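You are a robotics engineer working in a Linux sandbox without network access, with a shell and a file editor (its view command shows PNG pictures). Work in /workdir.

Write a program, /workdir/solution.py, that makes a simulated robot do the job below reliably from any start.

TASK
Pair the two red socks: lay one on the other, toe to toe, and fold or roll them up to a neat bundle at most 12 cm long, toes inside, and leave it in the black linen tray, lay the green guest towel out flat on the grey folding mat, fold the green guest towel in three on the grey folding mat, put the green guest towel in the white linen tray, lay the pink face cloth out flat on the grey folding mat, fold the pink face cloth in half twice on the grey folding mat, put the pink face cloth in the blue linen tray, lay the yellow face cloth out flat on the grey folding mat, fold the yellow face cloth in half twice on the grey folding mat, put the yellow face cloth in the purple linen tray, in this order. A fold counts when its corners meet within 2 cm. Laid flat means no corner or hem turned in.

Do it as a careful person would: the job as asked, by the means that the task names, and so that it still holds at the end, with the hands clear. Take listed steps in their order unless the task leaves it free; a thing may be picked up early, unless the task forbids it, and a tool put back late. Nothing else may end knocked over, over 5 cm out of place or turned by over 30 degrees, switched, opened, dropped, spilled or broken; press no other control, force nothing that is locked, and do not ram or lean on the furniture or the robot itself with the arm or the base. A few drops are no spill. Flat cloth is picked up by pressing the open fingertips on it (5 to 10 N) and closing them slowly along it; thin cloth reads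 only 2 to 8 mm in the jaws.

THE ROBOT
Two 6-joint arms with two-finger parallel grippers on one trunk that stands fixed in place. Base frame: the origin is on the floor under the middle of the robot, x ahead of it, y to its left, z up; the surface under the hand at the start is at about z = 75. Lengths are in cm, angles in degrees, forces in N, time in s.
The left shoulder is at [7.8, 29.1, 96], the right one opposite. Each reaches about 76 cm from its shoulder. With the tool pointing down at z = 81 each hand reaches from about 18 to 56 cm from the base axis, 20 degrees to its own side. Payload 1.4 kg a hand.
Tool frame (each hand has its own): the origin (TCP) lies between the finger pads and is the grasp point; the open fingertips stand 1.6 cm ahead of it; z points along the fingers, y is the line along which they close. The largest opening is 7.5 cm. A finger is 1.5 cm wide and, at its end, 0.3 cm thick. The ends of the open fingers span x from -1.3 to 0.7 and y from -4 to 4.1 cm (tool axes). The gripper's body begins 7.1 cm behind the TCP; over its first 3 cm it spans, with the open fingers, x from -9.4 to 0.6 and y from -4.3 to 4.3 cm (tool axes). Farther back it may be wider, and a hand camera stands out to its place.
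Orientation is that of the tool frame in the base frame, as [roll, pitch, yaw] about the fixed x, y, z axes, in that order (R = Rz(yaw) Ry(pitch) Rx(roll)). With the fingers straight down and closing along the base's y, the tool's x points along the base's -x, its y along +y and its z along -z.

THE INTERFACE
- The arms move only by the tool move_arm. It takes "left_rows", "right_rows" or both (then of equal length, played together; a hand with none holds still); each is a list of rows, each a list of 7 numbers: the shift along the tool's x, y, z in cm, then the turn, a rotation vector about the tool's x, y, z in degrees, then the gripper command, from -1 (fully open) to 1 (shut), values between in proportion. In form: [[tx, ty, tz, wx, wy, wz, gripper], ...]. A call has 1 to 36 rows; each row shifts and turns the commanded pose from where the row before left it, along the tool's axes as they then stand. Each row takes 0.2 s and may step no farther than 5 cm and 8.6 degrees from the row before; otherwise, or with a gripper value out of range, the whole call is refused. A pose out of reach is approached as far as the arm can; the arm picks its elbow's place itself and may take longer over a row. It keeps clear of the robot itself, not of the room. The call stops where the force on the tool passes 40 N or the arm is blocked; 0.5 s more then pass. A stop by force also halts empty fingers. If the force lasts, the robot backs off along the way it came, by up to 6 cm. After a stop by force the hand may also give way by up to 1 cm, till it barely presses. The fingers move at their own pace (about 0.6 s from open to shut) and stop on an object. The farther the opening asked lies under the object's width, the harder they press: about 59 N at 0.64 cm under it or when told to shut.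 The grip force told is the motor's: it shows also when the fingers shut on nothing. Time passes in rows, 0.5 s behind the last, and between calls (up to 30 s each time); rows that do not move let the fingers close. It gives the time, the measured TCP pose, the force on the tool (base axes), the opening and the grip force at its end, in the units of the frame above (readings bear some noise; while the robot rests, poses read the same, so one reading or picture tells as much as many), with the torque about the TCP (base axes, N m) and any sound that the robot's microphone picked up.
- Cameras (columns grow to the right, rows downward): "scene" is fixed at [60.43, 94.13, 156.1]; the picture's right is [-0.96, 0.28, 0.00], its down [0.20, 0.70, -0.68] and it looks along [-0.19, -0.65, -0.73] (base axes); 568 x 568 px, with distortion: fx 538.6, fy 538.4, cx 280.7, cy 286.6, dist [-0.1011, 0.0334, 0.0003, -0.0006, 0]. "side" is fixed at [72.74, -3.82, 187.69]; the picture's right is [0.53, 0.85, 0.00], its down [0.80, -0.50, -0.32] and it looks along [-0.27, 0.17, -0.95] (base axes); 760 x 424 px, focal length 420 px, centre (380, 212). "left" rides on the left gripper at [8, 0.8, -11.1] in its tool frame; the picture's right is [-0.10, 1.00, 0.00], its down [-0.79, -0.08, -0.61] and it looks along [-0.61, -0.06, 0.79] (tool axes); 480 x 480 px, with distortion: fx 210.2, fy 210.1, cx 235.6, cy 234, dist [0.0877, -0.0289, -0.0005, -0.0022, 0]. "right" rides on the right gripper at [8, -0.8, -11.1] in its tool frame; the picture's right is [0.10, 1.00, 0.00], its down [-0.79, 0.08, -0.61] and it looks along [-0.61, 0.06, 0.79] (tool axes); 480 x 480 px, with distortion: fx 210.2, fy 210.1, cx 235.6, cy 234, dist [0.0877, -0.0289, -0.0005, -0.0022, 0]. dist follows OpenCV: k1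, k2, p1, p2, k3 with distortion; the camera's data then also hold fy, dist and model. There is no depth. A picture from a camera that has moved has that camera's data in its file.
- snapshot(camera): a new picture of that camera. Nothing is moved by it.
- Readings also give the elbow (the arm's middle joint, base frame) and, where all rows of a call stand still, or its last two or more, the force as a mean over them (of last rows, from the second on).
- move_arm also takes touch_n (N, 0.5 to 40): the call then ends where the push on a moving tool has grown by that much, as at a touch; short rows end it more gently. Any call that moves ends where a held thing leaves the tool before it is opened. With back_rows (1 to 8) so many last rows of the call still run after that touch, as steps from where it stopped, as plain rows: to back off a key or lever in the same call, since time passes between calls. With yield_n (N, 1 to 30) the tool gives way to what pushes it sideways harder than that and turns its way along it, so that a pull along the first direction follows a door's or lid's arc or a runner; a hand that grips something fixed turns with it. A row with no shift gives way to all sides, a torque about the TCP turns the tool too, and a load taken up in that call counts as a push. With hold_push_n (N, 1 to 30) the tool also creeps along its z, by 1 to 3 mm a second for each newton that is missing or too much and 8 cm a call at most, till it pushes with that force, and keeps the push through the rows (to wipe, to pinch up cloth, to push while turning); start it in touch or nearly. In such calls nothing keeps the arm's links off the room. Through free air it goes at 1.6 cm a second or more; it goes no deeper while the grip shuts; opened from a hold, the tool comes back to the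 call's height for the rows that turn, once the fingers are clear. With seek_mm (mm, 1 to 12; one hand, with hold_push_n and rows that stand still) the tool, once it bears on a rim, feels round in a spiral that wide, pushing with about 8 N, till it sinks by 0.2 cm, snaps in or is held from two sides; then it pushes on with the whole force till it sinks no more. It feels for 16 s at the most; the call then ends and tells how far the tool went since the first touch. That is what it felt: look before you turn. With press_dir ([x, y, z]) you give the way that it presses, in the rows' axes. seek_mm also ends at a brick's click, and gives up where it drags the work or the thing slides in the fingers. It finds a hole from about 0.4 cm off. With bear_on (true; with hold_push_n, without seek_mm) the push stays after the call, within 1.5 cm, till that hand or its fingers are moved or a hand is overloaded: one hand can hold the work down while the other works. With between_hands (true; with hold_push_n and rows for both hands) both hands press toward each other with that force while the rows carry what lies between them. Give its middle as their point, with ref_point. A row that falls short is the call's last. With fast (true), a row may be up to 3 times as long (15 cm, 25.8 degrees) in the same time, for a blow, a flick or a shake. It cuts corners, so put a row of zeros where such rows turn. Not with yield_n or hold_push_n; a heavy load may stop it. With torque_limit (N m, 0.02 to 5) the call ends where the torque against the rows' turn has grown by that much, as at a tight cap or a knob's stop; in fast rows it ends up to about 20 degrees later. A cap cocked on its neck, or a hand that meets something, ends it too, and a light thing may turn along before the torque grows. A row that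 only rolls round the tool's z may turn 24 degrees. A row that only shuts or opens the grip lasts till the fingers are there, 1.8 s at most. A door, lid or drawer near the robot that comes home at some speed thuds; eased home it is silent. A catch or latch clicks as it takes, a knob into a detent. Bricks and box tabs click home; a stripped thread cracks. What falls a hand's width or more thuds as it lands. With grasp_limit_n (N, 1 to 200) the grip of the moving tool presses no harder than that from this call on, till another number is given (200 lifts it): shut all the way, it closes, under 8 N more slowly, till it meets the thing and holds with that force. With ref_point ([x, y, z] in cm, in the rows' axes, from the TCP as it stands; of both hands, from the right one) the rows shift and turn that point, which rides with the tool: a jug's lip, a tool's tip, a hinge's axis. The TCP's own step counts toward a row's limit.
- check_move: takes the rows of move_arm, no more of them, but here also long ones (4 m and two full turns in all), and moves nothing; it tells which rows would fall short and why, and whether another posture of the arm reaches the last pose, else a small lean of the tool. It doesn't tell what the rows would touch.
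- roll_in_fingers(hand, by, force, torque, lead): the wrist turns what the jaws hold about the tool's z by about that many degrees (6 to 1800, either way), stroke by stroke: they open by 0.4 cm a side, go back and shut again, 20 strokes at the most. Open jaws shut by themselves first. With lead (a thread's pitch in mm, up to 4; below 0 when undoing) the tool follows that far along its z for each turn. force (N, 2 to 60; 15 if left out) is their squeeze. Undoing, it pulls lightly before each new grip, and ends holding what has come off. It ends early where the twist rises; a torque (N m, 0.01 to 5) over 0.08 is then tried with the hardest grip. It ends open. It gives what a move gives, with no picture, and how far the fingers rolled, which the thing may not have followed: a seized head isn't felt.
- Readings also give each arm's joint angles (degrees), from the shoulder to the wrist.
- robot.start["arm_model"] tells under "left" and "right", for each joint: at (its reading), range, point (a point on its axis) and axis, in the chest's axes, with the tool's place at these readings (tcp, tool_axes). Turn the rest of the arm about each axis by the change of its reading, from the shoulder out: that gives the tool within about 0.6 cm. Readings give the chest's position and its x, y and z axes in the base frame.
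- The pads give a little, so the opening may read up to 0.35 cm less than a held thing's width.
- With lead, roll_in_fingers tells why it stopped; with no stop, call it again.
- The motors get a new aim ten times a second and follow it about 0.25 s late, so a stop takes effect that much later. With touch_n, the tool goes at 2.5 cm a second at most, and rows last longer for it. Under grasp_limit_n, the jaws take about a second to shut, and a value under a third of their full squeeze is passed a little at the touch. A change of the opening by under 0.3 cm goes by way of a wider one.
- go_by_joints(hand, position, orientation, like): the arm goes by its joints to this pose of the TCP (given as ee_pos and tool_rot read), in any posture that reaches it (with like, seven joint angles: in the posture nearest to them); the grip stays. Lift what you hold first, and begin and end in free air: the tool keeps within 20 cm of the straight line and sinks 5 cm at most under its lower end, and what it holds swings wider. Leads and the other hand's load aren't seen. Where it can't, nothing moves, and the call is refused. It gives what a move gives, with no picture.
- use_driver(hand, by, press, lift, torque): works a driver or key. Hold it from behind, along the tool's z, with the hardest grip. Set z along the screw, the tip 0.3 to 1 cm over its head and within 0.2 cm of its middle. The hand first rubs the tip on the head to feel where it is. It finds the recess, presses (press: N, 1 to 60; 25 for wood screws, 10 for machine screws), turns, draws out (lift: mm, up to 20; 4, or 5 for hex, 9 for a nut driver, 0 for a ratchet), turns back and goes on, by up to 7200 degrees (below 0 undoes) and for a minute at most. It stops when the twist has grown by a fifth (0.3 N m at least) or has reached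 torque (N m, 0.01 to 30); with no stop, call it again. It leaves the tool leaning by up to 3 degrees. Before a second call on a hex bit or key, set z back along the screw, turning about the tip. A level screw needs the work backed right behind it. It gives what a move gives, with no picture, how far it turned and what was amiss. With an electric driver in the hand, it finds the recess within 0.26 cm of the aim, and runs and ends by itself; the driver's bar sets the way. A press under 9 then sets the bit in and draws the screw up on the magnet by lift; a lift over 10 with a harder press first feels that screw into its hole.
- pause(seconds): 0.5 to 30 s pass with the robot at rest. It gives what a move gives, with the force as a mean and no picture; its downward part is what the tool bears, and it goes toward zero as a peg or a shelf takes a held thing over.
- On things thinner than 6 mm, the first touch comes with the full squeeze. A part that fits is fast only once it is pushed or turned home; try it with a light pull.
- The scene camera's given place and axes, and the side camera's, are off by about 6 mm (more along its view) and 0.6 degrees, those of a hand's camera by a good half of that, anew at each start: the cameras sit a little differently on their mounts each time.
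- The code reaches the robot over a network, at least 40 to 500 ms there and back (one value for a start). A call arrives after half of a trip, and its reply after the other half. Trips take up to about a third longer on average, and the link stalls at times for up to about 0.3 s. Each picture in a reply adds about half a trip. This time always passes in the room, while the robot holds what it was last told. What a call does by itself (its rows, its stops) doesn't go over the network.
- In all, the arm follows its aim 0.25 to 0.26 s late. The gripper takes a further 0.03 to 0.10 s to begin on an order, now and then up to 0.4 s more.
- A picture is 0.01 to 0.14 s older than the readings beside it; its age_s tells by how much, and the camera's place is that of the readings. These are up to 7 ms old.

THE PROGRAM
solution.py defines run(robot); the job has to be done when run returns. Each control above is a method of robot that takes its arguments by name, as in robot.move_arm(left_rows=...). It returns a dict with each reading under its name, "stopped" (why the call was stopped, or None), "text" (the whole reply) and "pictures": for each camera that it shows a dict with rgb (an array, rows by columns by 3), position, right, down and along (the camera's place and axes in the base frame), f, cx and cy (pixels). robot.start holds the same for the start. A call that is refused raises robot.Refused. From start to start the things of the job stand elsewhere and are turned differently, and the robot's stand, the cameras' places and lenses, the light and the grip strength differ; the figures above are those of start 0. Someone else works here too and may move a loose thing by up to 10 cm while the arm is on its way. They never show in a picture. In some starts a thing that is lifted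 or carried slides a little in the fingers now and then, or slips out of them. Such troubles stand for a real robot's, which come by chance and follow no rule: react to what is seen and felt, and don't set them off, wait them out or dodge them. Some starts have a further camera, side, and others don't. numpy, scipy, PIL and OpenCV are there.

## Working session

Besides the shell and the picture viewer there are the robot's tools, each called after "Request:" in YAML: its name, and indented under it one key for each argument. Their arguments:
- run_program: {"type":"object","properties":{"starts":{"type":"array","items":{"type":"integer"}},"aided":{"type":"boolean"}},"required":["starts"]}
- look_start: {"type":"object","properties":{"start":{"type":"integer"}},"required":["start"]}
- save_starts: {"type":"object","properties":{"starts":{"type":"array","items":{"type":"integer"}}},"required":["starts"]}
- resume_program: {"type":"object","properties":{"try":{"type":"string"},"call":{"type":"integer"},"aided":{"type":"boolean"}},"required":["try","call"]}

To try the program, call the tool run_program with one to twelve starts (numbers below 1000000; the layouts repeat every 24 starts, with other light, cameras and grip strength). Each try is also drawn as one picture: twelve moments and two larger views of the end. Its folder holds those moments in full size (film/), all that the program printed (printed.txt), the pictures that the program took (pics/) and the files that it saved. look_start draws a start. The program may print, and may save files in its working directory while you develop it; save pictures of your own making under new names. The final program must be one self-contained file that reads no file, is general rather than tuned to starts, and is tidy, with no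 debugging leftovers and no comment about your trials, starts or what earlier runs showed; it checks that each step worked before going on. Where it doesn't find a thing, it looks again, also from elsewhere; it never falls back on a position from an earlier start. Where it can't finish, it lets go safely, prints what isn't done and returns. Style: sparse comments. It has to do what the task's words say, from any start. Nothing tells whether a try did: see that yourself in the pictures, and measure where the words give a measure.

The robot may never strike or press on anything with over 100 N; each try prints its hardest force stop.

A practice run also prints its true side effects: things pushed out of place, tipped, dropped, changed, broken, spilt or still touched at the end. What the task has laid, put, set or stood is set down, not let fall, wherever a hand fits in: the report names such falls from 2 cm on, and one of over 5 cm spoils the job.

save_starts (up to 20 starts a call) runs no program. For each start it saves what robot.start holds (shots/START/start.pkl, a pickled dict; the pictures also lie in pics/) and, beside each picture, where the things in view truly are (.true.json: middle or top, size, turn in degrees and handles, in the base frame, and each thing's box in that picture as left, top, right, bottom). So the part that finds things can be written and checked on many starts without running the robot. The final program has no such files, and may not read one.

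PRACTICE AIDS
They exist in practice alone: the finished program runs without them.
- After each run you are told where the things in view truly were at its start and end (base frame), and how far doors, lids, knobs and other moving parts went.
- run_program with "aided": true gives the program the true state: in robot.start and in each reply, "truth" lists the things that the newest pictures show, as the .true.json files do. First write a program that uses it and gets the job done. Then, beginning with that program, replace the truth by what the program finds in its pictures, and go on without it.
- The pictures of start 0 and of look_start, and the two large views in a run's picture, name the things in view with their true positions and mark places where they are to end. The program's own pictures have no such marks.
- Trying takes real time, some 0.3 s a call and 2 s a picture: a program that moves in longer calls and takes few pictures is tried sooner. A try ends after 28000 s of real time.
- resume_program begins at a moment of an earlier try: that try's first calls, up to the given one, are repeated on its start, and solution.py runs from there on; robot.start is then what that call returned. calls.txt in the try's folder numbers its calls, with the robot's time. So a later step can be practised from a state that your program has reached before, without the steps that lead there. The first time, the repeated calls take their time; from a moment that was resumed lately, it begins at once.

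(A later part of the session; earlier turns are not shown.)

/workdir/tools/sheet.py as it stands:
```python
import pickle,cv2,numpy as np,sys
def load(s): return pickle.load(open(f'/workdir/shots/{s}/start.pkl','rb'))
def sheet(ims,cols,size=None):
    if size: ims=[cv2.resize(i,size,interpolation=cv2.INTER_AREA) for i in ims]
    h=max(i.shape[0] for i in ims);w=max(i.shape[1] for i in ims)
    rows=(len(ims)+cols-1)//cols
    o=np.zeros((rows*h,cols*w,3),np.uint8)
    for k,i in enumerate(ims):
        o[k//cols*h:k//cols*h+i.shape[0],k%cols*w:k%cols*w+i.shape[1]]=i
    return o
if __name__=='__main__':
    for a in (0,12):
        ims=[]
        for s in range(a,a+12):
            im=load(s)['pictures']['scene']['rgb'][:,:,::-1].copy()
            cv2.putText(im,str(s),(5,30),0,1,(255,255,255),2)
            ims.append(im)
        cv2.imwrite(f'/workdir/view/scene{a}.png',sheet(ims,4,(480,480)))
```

View /workdir/runs/003_start0/film.png

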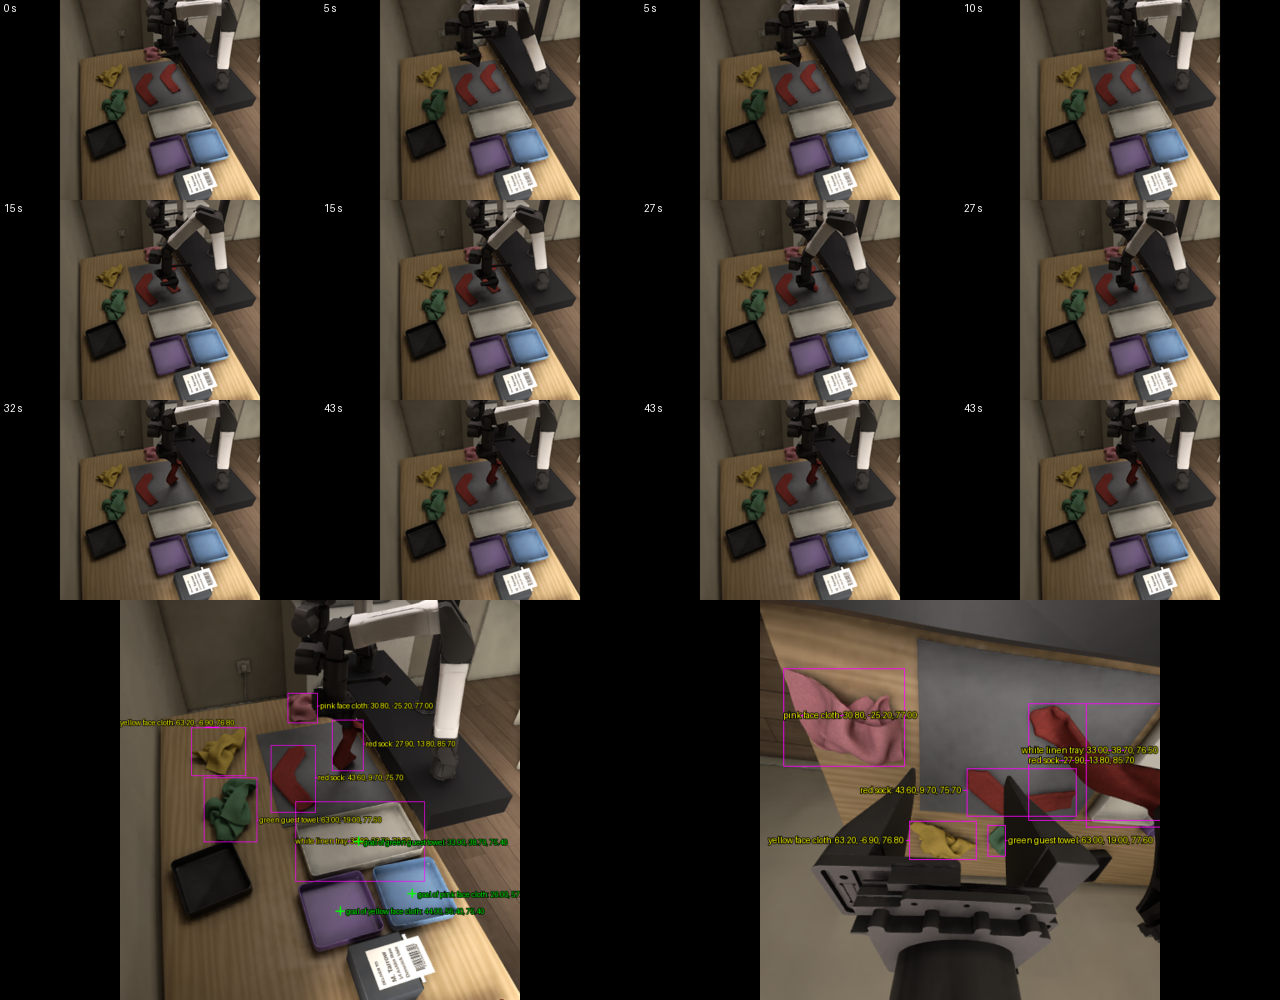

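```bash
cd /workdir; which gcc g++ cc clang tcc rustc as ld; python3 -c "
import pkgutil; print([m.name for m in pkgutil.iter_modules() if not m.name.startswith('_')][-400:])" | tr ',' '\n' | grep -i -E "numba|torch|sklearn|skimage|matplotlib|mujoco|jax|cffi|cython|onnx" ; lscpu | grep -E "Model name|Flags" | cut -c1-900; python3 - <<'E'
import cv2,sys
sys.path.insert(0,'tools')
from sheet import *
p='runs/003_start0/pics/'
ims=[cv2.imread(p+n) for n in ('013_left.png','019_left.png','021_left.png')]
a=load(0)['pictures']['right']['rgb'][60:220,20:180,::-1]
ims.append(cv2.resize(a,(480,480),interpolation=cv2.INTER_CUBIC))
cv2.imwrite('view/a.png',sheet(ims,4))
E
```

```text
 'mujoco'which: no gcc in (/usr/local/sbin:/usr/local/bin:/usr/sbin:/usr/bin:/sbin:/bin)
which: no g++ in (/usr/local/sbin:/usr/local/bin:/usr/sbin:/usr/bin:/sbin:/bin)
which: no cc in (/usr/local/sbin:/usr/local/bin:/usr/sbin:/usr/bin:/sbin:/bin)
which: no clang in (/usr/local/sbin:/usr/local/bin:/usr/sbin:/usr/bin:/sbin:/bin)
which: no tcc in (/usr/local/sbin:/usr/local/bin:/usr/sbin:/usr/bin:/sbin:/bin)
which: no rustc in (/usr/local/sbin:/usr/local/bin:/usr/sbin:/usr/bin:/sbin:/bin)
which: no as in (/usr/local/sbin:/usr/local/bin:/usr/sbin:/usr/bin:/sbin:/bin)
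which: no ld in (/usr/local/sbin:/usr/local/bin:/usr/sbin:/usr/bin:/sbin:/bin)
bash: lscpu: command not found
```

View /workdir/view/a.png

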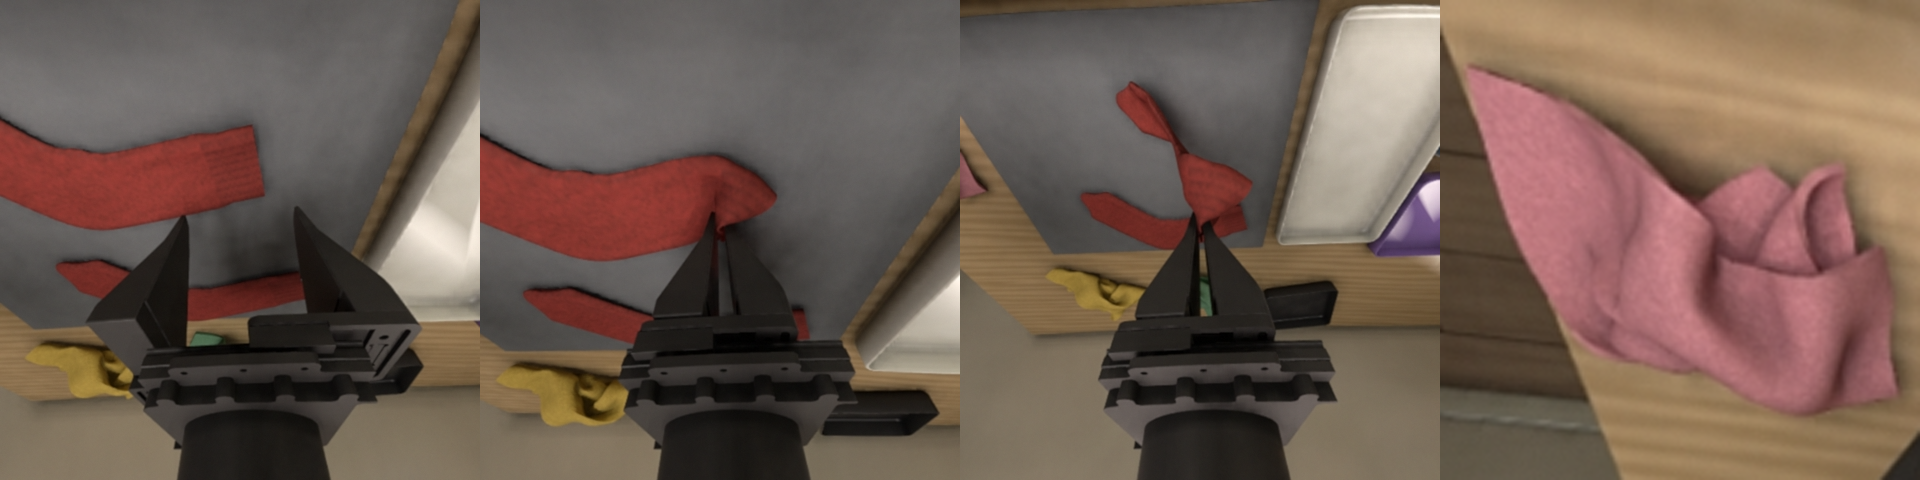

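```bash
mkdir -p /workdir/src; cd /workdir; cat > src/a_base.py <<'E'
import math

import cv2
import numpy as np
from scipy import ndimage, optimize
from scipy.spatial.transform import Rotation

HANDS = ("left", "right")
SIDE = {"left": 1.0, "right": -1.0}
UP = np.array([0.0, 0.0, 1.0])
OPEN, SHUT = -1.0, 1.0


class Failed(Exception):
    pass


# ---------------------------------------------------------------- geometry

def vec(*a):
    return np.array(a, float)


def norm(v):
    return float(np.linalg.norm(v))


def unit(v):
    return np.asarray(v, float) / (norm(v) + 1e-12)


def at(xy, z):
    return vec(xy[0], xy[1], z)


def perp(v):
    return vec(-v[1], v[0])


def heading(v):
    return math.degrees(math.atan2(v[1], v[0]))


def toward(deg):
    return vec(math.cos(math.radians(deg)), math.sin(math.radians(deg)))


def wrap(deg, period=360.0):
    return (deg + period / 2) % period - period / 2


def rot(rotvec_deg):
    return cv2.Rodrigues(np.radians(np.asarray(rotvec_deg, float)))[0]


def rotvec(R):
    return np.degrees(Rotation.from_matrix(R).as_rotvec())


def tool_frame(yaw, lean=0.0, bank=0.0):
    """Fingers down, camera looking along `yaw`; `lean` swings the fingers that way, `bank` to its left."""
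    return rot([0, 0, yaw]) @ rot([0, -lean, 0]) @ rot([bank, 0, 0]) @ np.diag([-1.0, 1.0, -1.0])


# ---------------------------------------------------------------- arm

SHOULDER_Z, UPPER, FORE, WRIST, FINGER, CRANK = 96.0, 26.4, (24.5, 6.0), 7.4, 16.63, 4.4
LIMITS = np.array([[-148, 173], [-88, 118], [16, 175], [-88, 88], [2, 178], [-118, 118]], float)


def arm_base(hand):
    return vec(6.0, 30.0 * SIDE[hand])


def forward(hand, q):
    """TCP, tool axes and the points shoulder, elbow, wrist and wrist centre."""
    s = SIDE[hand]
    R = rot([0, 0, -s * q[0]])
    shoulder = at(arm_base(hand), SHOULDER_Z) + R @ vec(2, 0, 0)
    R = R @ rot([0, q[1], 0])
    elbow = shoulder + R @ vec(0, 0, UPPER)
    R = R @ rot([0, q[2] - 90, 0])
    wrist = elbow + R @ vec(FORE[0], 0, FORE[1])
    R = R @ rot([0, q[3], 0])
    centre = wrist + R @ vec(WRIST, 0, 0)
    R = R @ rot([0, 0, s * (q[4] - 90)]) @ rot([-s * q[5], 0, 0]) @ rot([0, 90, 0])
    return centre + R @ vec(CRANK, 0, FINGER), R, (shoulder, elbow, wrist, centre)


def inverse(hand, p, R):
    """Joint angles with the elbow up, or None beyond the arm's length."""
    s = SIDE[hand]
    z, y = R[:, 2], R[:, 1]
    c = p - FINGER * z - CRANK * R[:, 0]
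    dx, dy = c[0] - 6.0, c[1] - 30.0 * s
    az = math.atan2(dy, dx)
    ca, sa = math.cos(az), math.sin(az)
    out, across = z[0] * ca + z[1] * sa, -z[0] * sa + z[1] * ca
    pitch, swing = math.atan2(-z[2], out), math.asin(max(-1.0, min(1.0, across)))
    cp, sp = math.cos(pitch), math.sin(pitch)
    r, h = math.hypot(dx, dy) - 2.0 - WRIST * cp, c[2] - SHOULDER_Z + WRIST * sp
    d, fore = math.hypot(r, h), math.hypot(*FORE)
    if not 6.0 < d < UPPER + fore:
        return None
    q2 = math.atan2(r, h) - math.acos((UPPER ** 2 + d * d - fore ** 2) / (2 * UPPER * d))
    bend = math.pi - math.acos((UPPER ** 2 + fore ** 2 - d * d) / (2 * UPPER * fore))
    q3 = bend + math.atan2(FORE[1], FORE[0])
    y_out, y_across = y[0] * ca + y[1] * sa, -y[0] * sa + y[1] * ca
    roll = math.atan2(y_out * sp + y[2] * cp,
                      y_across * math.cos(swing) - (y_out * cp - y[2] * sp) * math.sin(swing))
    return np.degrees([-s * az, q2, q3, pitch - q2 - q3 + math.pi / 2, math.pi / 2 + s * swing, -s * roll])


def slack(hand, p, R):
    """Degrees left to the nearest joint limit."""
    q = inverse(hand, p, R)
    return -90.0 if q is None else float(min((q - LIMITS[:, 0]).min(), (LIMITS[:, 1] - q).min()))
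E
cat > /tmp/t.py <<'E'
exec(open('/workdir/src/a_base.py').read())
import pickle
for s in (0,1,17,19):
    d=pickle.load(open(f'/workdir/shots/{s}/start.pkl','rb'))
    for h in HANDS:
        q=np.delete(d[h+'_joint angles'],2)
        p,R,_=forward(h,q)
        R0=Rotation.from_euler('xyz',d[h+'_tool_rot'],degrees=True).as_matrix()
        print(h,np.round(p-d[h+'_ee_pos'],2),np.round(rotvec(R.T@R0),2),np.round(inverse(h,p,R)-q,3))
rng=np.random.default_rng(0)
for i in range(6):
    for h in HANDS:
        q=rng.uniform([-60,0,40,-60,30,-100],[60,60,120,60,150,100]);p,R,_=forward(h,q);print(np.abs(inverse(h,p,R)-q).max(),end=' ')
print()
for lean in (-20,0,15,30,40,60,90):
  print('lean',lean)
  for z in (77,85,95,105,115,125,135):
    rs=[r for r in np.arange(5,90,.5) if slack('left',vec(6+r,30,z),tool_frame(0,lean))>4]
    print('  z',z,(min(rs),max(rs)) if rs else None,end=';')
  print()
E
python3 /tmp/t.py
```

```text
left [0.01 0.   0.  ] [ 0.02  0.01 -0.  ] [-0. -0.  0. -0.  0. -0.]
right [ 0.04 -0.01 -0.  ] [-0.01  0.04 -0.  ] [ 0.  0. -0.  0.  0.  0.]
left [ 0.04 -0.   -0.02] [-0.    0.03 -0.  ] [ 0. -0. -0.  0.  0.  0.]
right [0.01 0.02 0.01] [0.02 0.05 0.  ] [ 0. -0.  0.  0.  0. -0.]
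left [-0.04  0.01 -0.05] [ 0.12 -0.03 -0.1 ] [ 0. -0.  0. -0.  0.  0.]
right [ 0.01  0.02 -0.  ] [-0.   -0.06 -0.  ] [-0. -0.  0. -0.  0. -0.]
left [ 0.01 -0.02  0.01] [-0.   0.1 -0. ] [ 0. -0. -0.  0.  0.  0.]
right [0.03 0.04 0.03] [ 0.13 -0.01 -0.1 ] [-0. -0.  0. -0.  0. -0.]
2.4868995751603507e-14 2.842170943040401e-14 5.684341886080802e-14 2.1316282072803006e-13 2.1316282072803006e-14 5.684341886080802e-14 2.1316282072803006e-14 1.4210854715202004e-14 2.842170943040401e-14 1.4210854715202004e-14 9.947598300641403e-14 4.263256414560601e-14 
lean -20
  z 77 (np.float64(5.0), np.float64(39.5));  z 85 (np.float64(5.0), np.float64(35.5));  z 95 (np.float64(7.5), np.float64(21.0));  z 105 None;  z 115 None;  z 125 None;  z 135 None;
lean 0
  z 77 (np.float64(7.0), np.float64(48.5));  z 85 (np.float64(5.0), np.float64(47.0));  z 95 (np.float64(5.0), np.float64(40.0));  z 105 None;  z 115 None;  z 125 None;  z 135 None;
lean 15
  z 77 (np.float64(13.0), np.float64(55.0));  z 85 (np.float64(5.0), np.float64(53.5));  z 95 (np.float64(5.0), np.float64(49.5));  z 105 (np.float64(15.5), np.float64(39.0));  z 115 None;  z 125 None;  z 135 None;
lean 30
  z 77 (np.float64(20.0), np.float64(61.5));  z 85 (np.float64(7.5), np.float64(60.0));  z 95 (np.float64(5.0), np.float64(56.5));  z 105 (np.float64(10.0), np.float64(50.5));  z 115 None;  z 125 None;  z 135 None;
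lean 40
  z 77 (np.float64(24.5), np.float64(65.5));  z 85 (np.float64(12.0), np.float64(64.5));  z 95 (np.float64(7.5), np.float64(61.0));  z 105 (np.float64(7.5), np.float64(55.5));  z 115 (np.float64(16.0), np.float64(46.0));  z 125 None;  z 135 None;
lean 60
  z 77 (np.float64(31.5), np.float64(72.0));  z 85 (np.float64(30.0), np.float64(71.5));  z 95 (np.float64(17.0), np.float64(69.5));  z 105 (np.float64(12.5), np.float64(65.5));  z 115 (np.float64(12.5), np.float64(58.5));  z 125 (np.float64(15.0), np.float64(46.0));  z 135 None;
lean 90
  z 77 (np.float64(59.5), np.float64(75.0));  z 85 (np.float64(55.0), np.float64(77.0));  z 95 (np.float64(36.0), np.float64(77.0));  z 105 (np.float64(23.0), np.float64(75.5));  z 115 (np.float64(17.0), np.float64(71.5));  z 125 (np.float64(17.0), np.float64(65.0));  z 135 (np.float64(17.0), np.float64(53.5));
```

```bash
cd /workdir; cat > src/b_rig.py <<'E'
# ---------------------------------------------------------------- cameras

class View:
    """A picture with its camera; R's columns are the picture's right, down and along."""

    def __init__(self, name, pic):
        self.name, self.rgb = name, np.ascontiguousarray(pic["rgb"])
        self.pos = np.array(pic["position"], float)
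        u, _, vt = np.linalg.svd(np.array([pic["right"], pic["down"], pic["along"]], float).T)
        self.R = u @ vt
        self.K = np.array([[pic["f"], 0, pic["cx"]], [0, pic.get("fy", pic["f"]), pic["cy"]], [0, 0, 1]], float)
        self.dist = np.array(pic.get("dist", np.zeros(5)), float)

    def project(self, pts, pos=None, R=None):
        c = (np.asarray(pts, float) - (self.pos if pos is None else pos)) @ (self.R if R is None else R)
        depth = np.maximum(c[..., 2], 1e-3)
        x, y = c[..., 0] / depth, c[..., 1] / depth
        r2 = x * x + y * y
        k1, k2, p1, p2, k3 = self.dist
        f = 1 + r2 * (k1 + r2 * (k2 + r2 * k3))
        u = self.K[0, 0] * (x * f + 2 * p1 * x * y + p2 * (r2 + 2 * x * x)) + self.K[0, 2]
        v = self.K[1, 1] * (y * f + p1 * (r2 + 2 * y * y) + 2 * p2 * x * y) + self.K[1, 2]
        return np.where((r2 < 2.6)[..., None], np.stack([u, v], -1), -1e4)

    def rays(self, uv):
        n = cv2.undistortPoints(np.asarray(uv, float).reshape(-1, 1, 2), self.K, self.dist).reshape(-1, 2)
        return np.c_[n, np.ones(len(n))] @ self.R.T

    def on_plane(self, uv, z):
        d = self.rays(uv)
        return self.pos + d * ((z - self.pos[2]) / np.minimum(d[:, 2], -1e-3))[:, None]


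# ---------------------------------------------------------------- motion

def between(a, b, t):
    return a[0] + t * (b[0] - a[0]), a[1] @ rot(t * rotvec(a[1].T @ b[1]))


class Rig:
    """Keeps the commanded poses and turns tracks of poses into rows."""

    def __init__(self, robot):
        self.robot, self.now = robot, robot.start
        self.aim = {h: self.pose(h) for h in HANDS}
        self.grip = {h: 1 - 2 * min(self.gap(h), 7.5) / 7.5 for h in HANDS}

    def pose(self, hand):
        R = Rotation.from_euler("xyz", self.now[hand + "_tool_rot"], degrees=True).as_matrix()
        return np.array(self.now[hand + "_ee_pos"], float), R

    def gap(self, hand):
        return self.now[hand + "_finger_gap"]

    def joints(self, hand):
        return np.delete(np.array(self.now[hand + "_joint angles"], float), 2)

    def look(self, camera):
        return View(camera, self.robot.snapshot(camera=camera)["pictures"][camera])

    def play(self, tracks, **options):
        """tracks: hand -> list of (position, axes, grip), one a row. Returns why it stopped, or None."""
        count = max(len(t) for t in tracks.values())
        for first in range(0, count, 36):
            rows = {}
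            for h, track in tracks.items():
                p, R = self.aim[h]
                rows[h + "_rows"] = []
                for i in range(first, min(first + 36, count)):
                    p2, R2, g = track[min(i, len(track) - 1)]
                    rows[h + "_rows"].append([float(v) for v in (*(R.T @ (p2 - p)), *rotvec(R.T @ R2), g)])
                    p, R = p2, R2
                self.aim[h], self.grip[h] = (p, R), g
            self.now = self.robot.move_arm(**rows, **options)
            if self.now["stopped"]:
                for h in tracks:
                    self.aim[h] = self.pose(h)
                return self.now["stopped"]
        return None

    def line(self, hand, poses, step=4.0, grip=None):
        track, a = [], self.aim[hand]
        g = self.grip[hand] if grip is None else grip
        for b in poses:
            n = max(1, math.ceil(max(norm(b[0] - a[0]) / step, norm(rotvec(a[1].T @ b[1])) / 8.2)))
            track += [(*between(a, b, (i + 1) / n), g) for i in range(n)]
            a = b
        return track

    def go(self, step=4.0, grip=None, **poses):
        return self.play({h: self.line(h, p if isinstance(p, list) else [p], step, grip) for h, p in poses.items()})
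E
cat > src/dev.py <<'E'
import os, pickle, time, json
class Tap:
    """dev only: records every call"""
    def __init__(self, robot):
        self.r=robot; self.start=robot.start; self.Refused=robot.Refused; self.log=[]; self.t0=time.time(); self.truth=robot.start.get('truth'); self.time=robot.start.get('time_s',0)
        self.now=robot.start; self.f=open('log.pkl','wb'); pickle.dump(('start',{},robot.start,0),self.f)
    def __getattr__(self, name):
        def call(**kw):
            r=getattr(self.r,name)(**kw)
            if 'truth' in r: self.truth=r['truth']
            if 'time_s' in r: self.time=r['time_s']
            pickle.dump((name,kw,r,time.time()-self.t0),self.f); self.f.flush()
            return r
        return call
    def thing(self,name,k=0):
        return [t for t in self.truth if t['name']==name][k]
    def say(self,*a):
        print('[%.0f/%.0f]'%(self.time,time.time()-self.t0),*[np.round(x,2).tolist() if isinstance(x,(np.ndarray,float)) else x for x in a],flush=True)
E
cat > src/x_calib.py <<'E'
def run(robot):
    tap=Tap(robot); rig=Rig(tap); print('begin',time.time()%10000)
    m=np.array(tap.thing('grey folding mat')['top'])
    rng=np.random.default_rng(int(abs(m[1])*10))
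    park={h:(vec(20,48*SIDE[h],100),tool_frame(50*SIDE[h],5)) for h in HANDS}
    rig.go(**park)
    rig.look('scene'); rig.look('side')
    for h in HANDS:
        k=0
        while k<11:
            p=vec(rng.uniform(22,48),m[1]+rng.uniform(-20,20),rng.choice([100,95,88,84]) if k else 100)
            az=heading(p[:2]-arm_base(h))
            R=tool_frame(az*rng.uniform(0,1)+(rng.uniform(-70,70) if k else 0),rng.uniform(0,30),rng.uniform(-5,5))
            if slack(h,p,R)<5: continue
            k+=1
            s=rig.go(**{h:(p,R)},step=4.8,grip=rng.choice([-1,1,0]))
            v=rig.look(h)
            if k%4==0: rig.look('scene')
            P,Q=rig.pose(h)
            tap.say(h,s,p,P-p,rotvec(R.T@Q))
        rig.go(**{h:[(at(rig.aim[h][0],95),rig.aim[h][1]),park[h]]},step=4.8)
    print('end',time.time()%10000)
E
cat > build.sh <<'E'
#!/bin/bash
cd /workdir/src; out=/workdir/solution.py; : > $out
for f in "$@"; do cat $f.py >> $out; printf '\n\n' >> $out; done
python3 -c "import ast;ast.parse(open('$out').read())"
E
chmod +x build.sh; ./build.sh a_base b_rig dev x_calib
```

```text
(no output)
```

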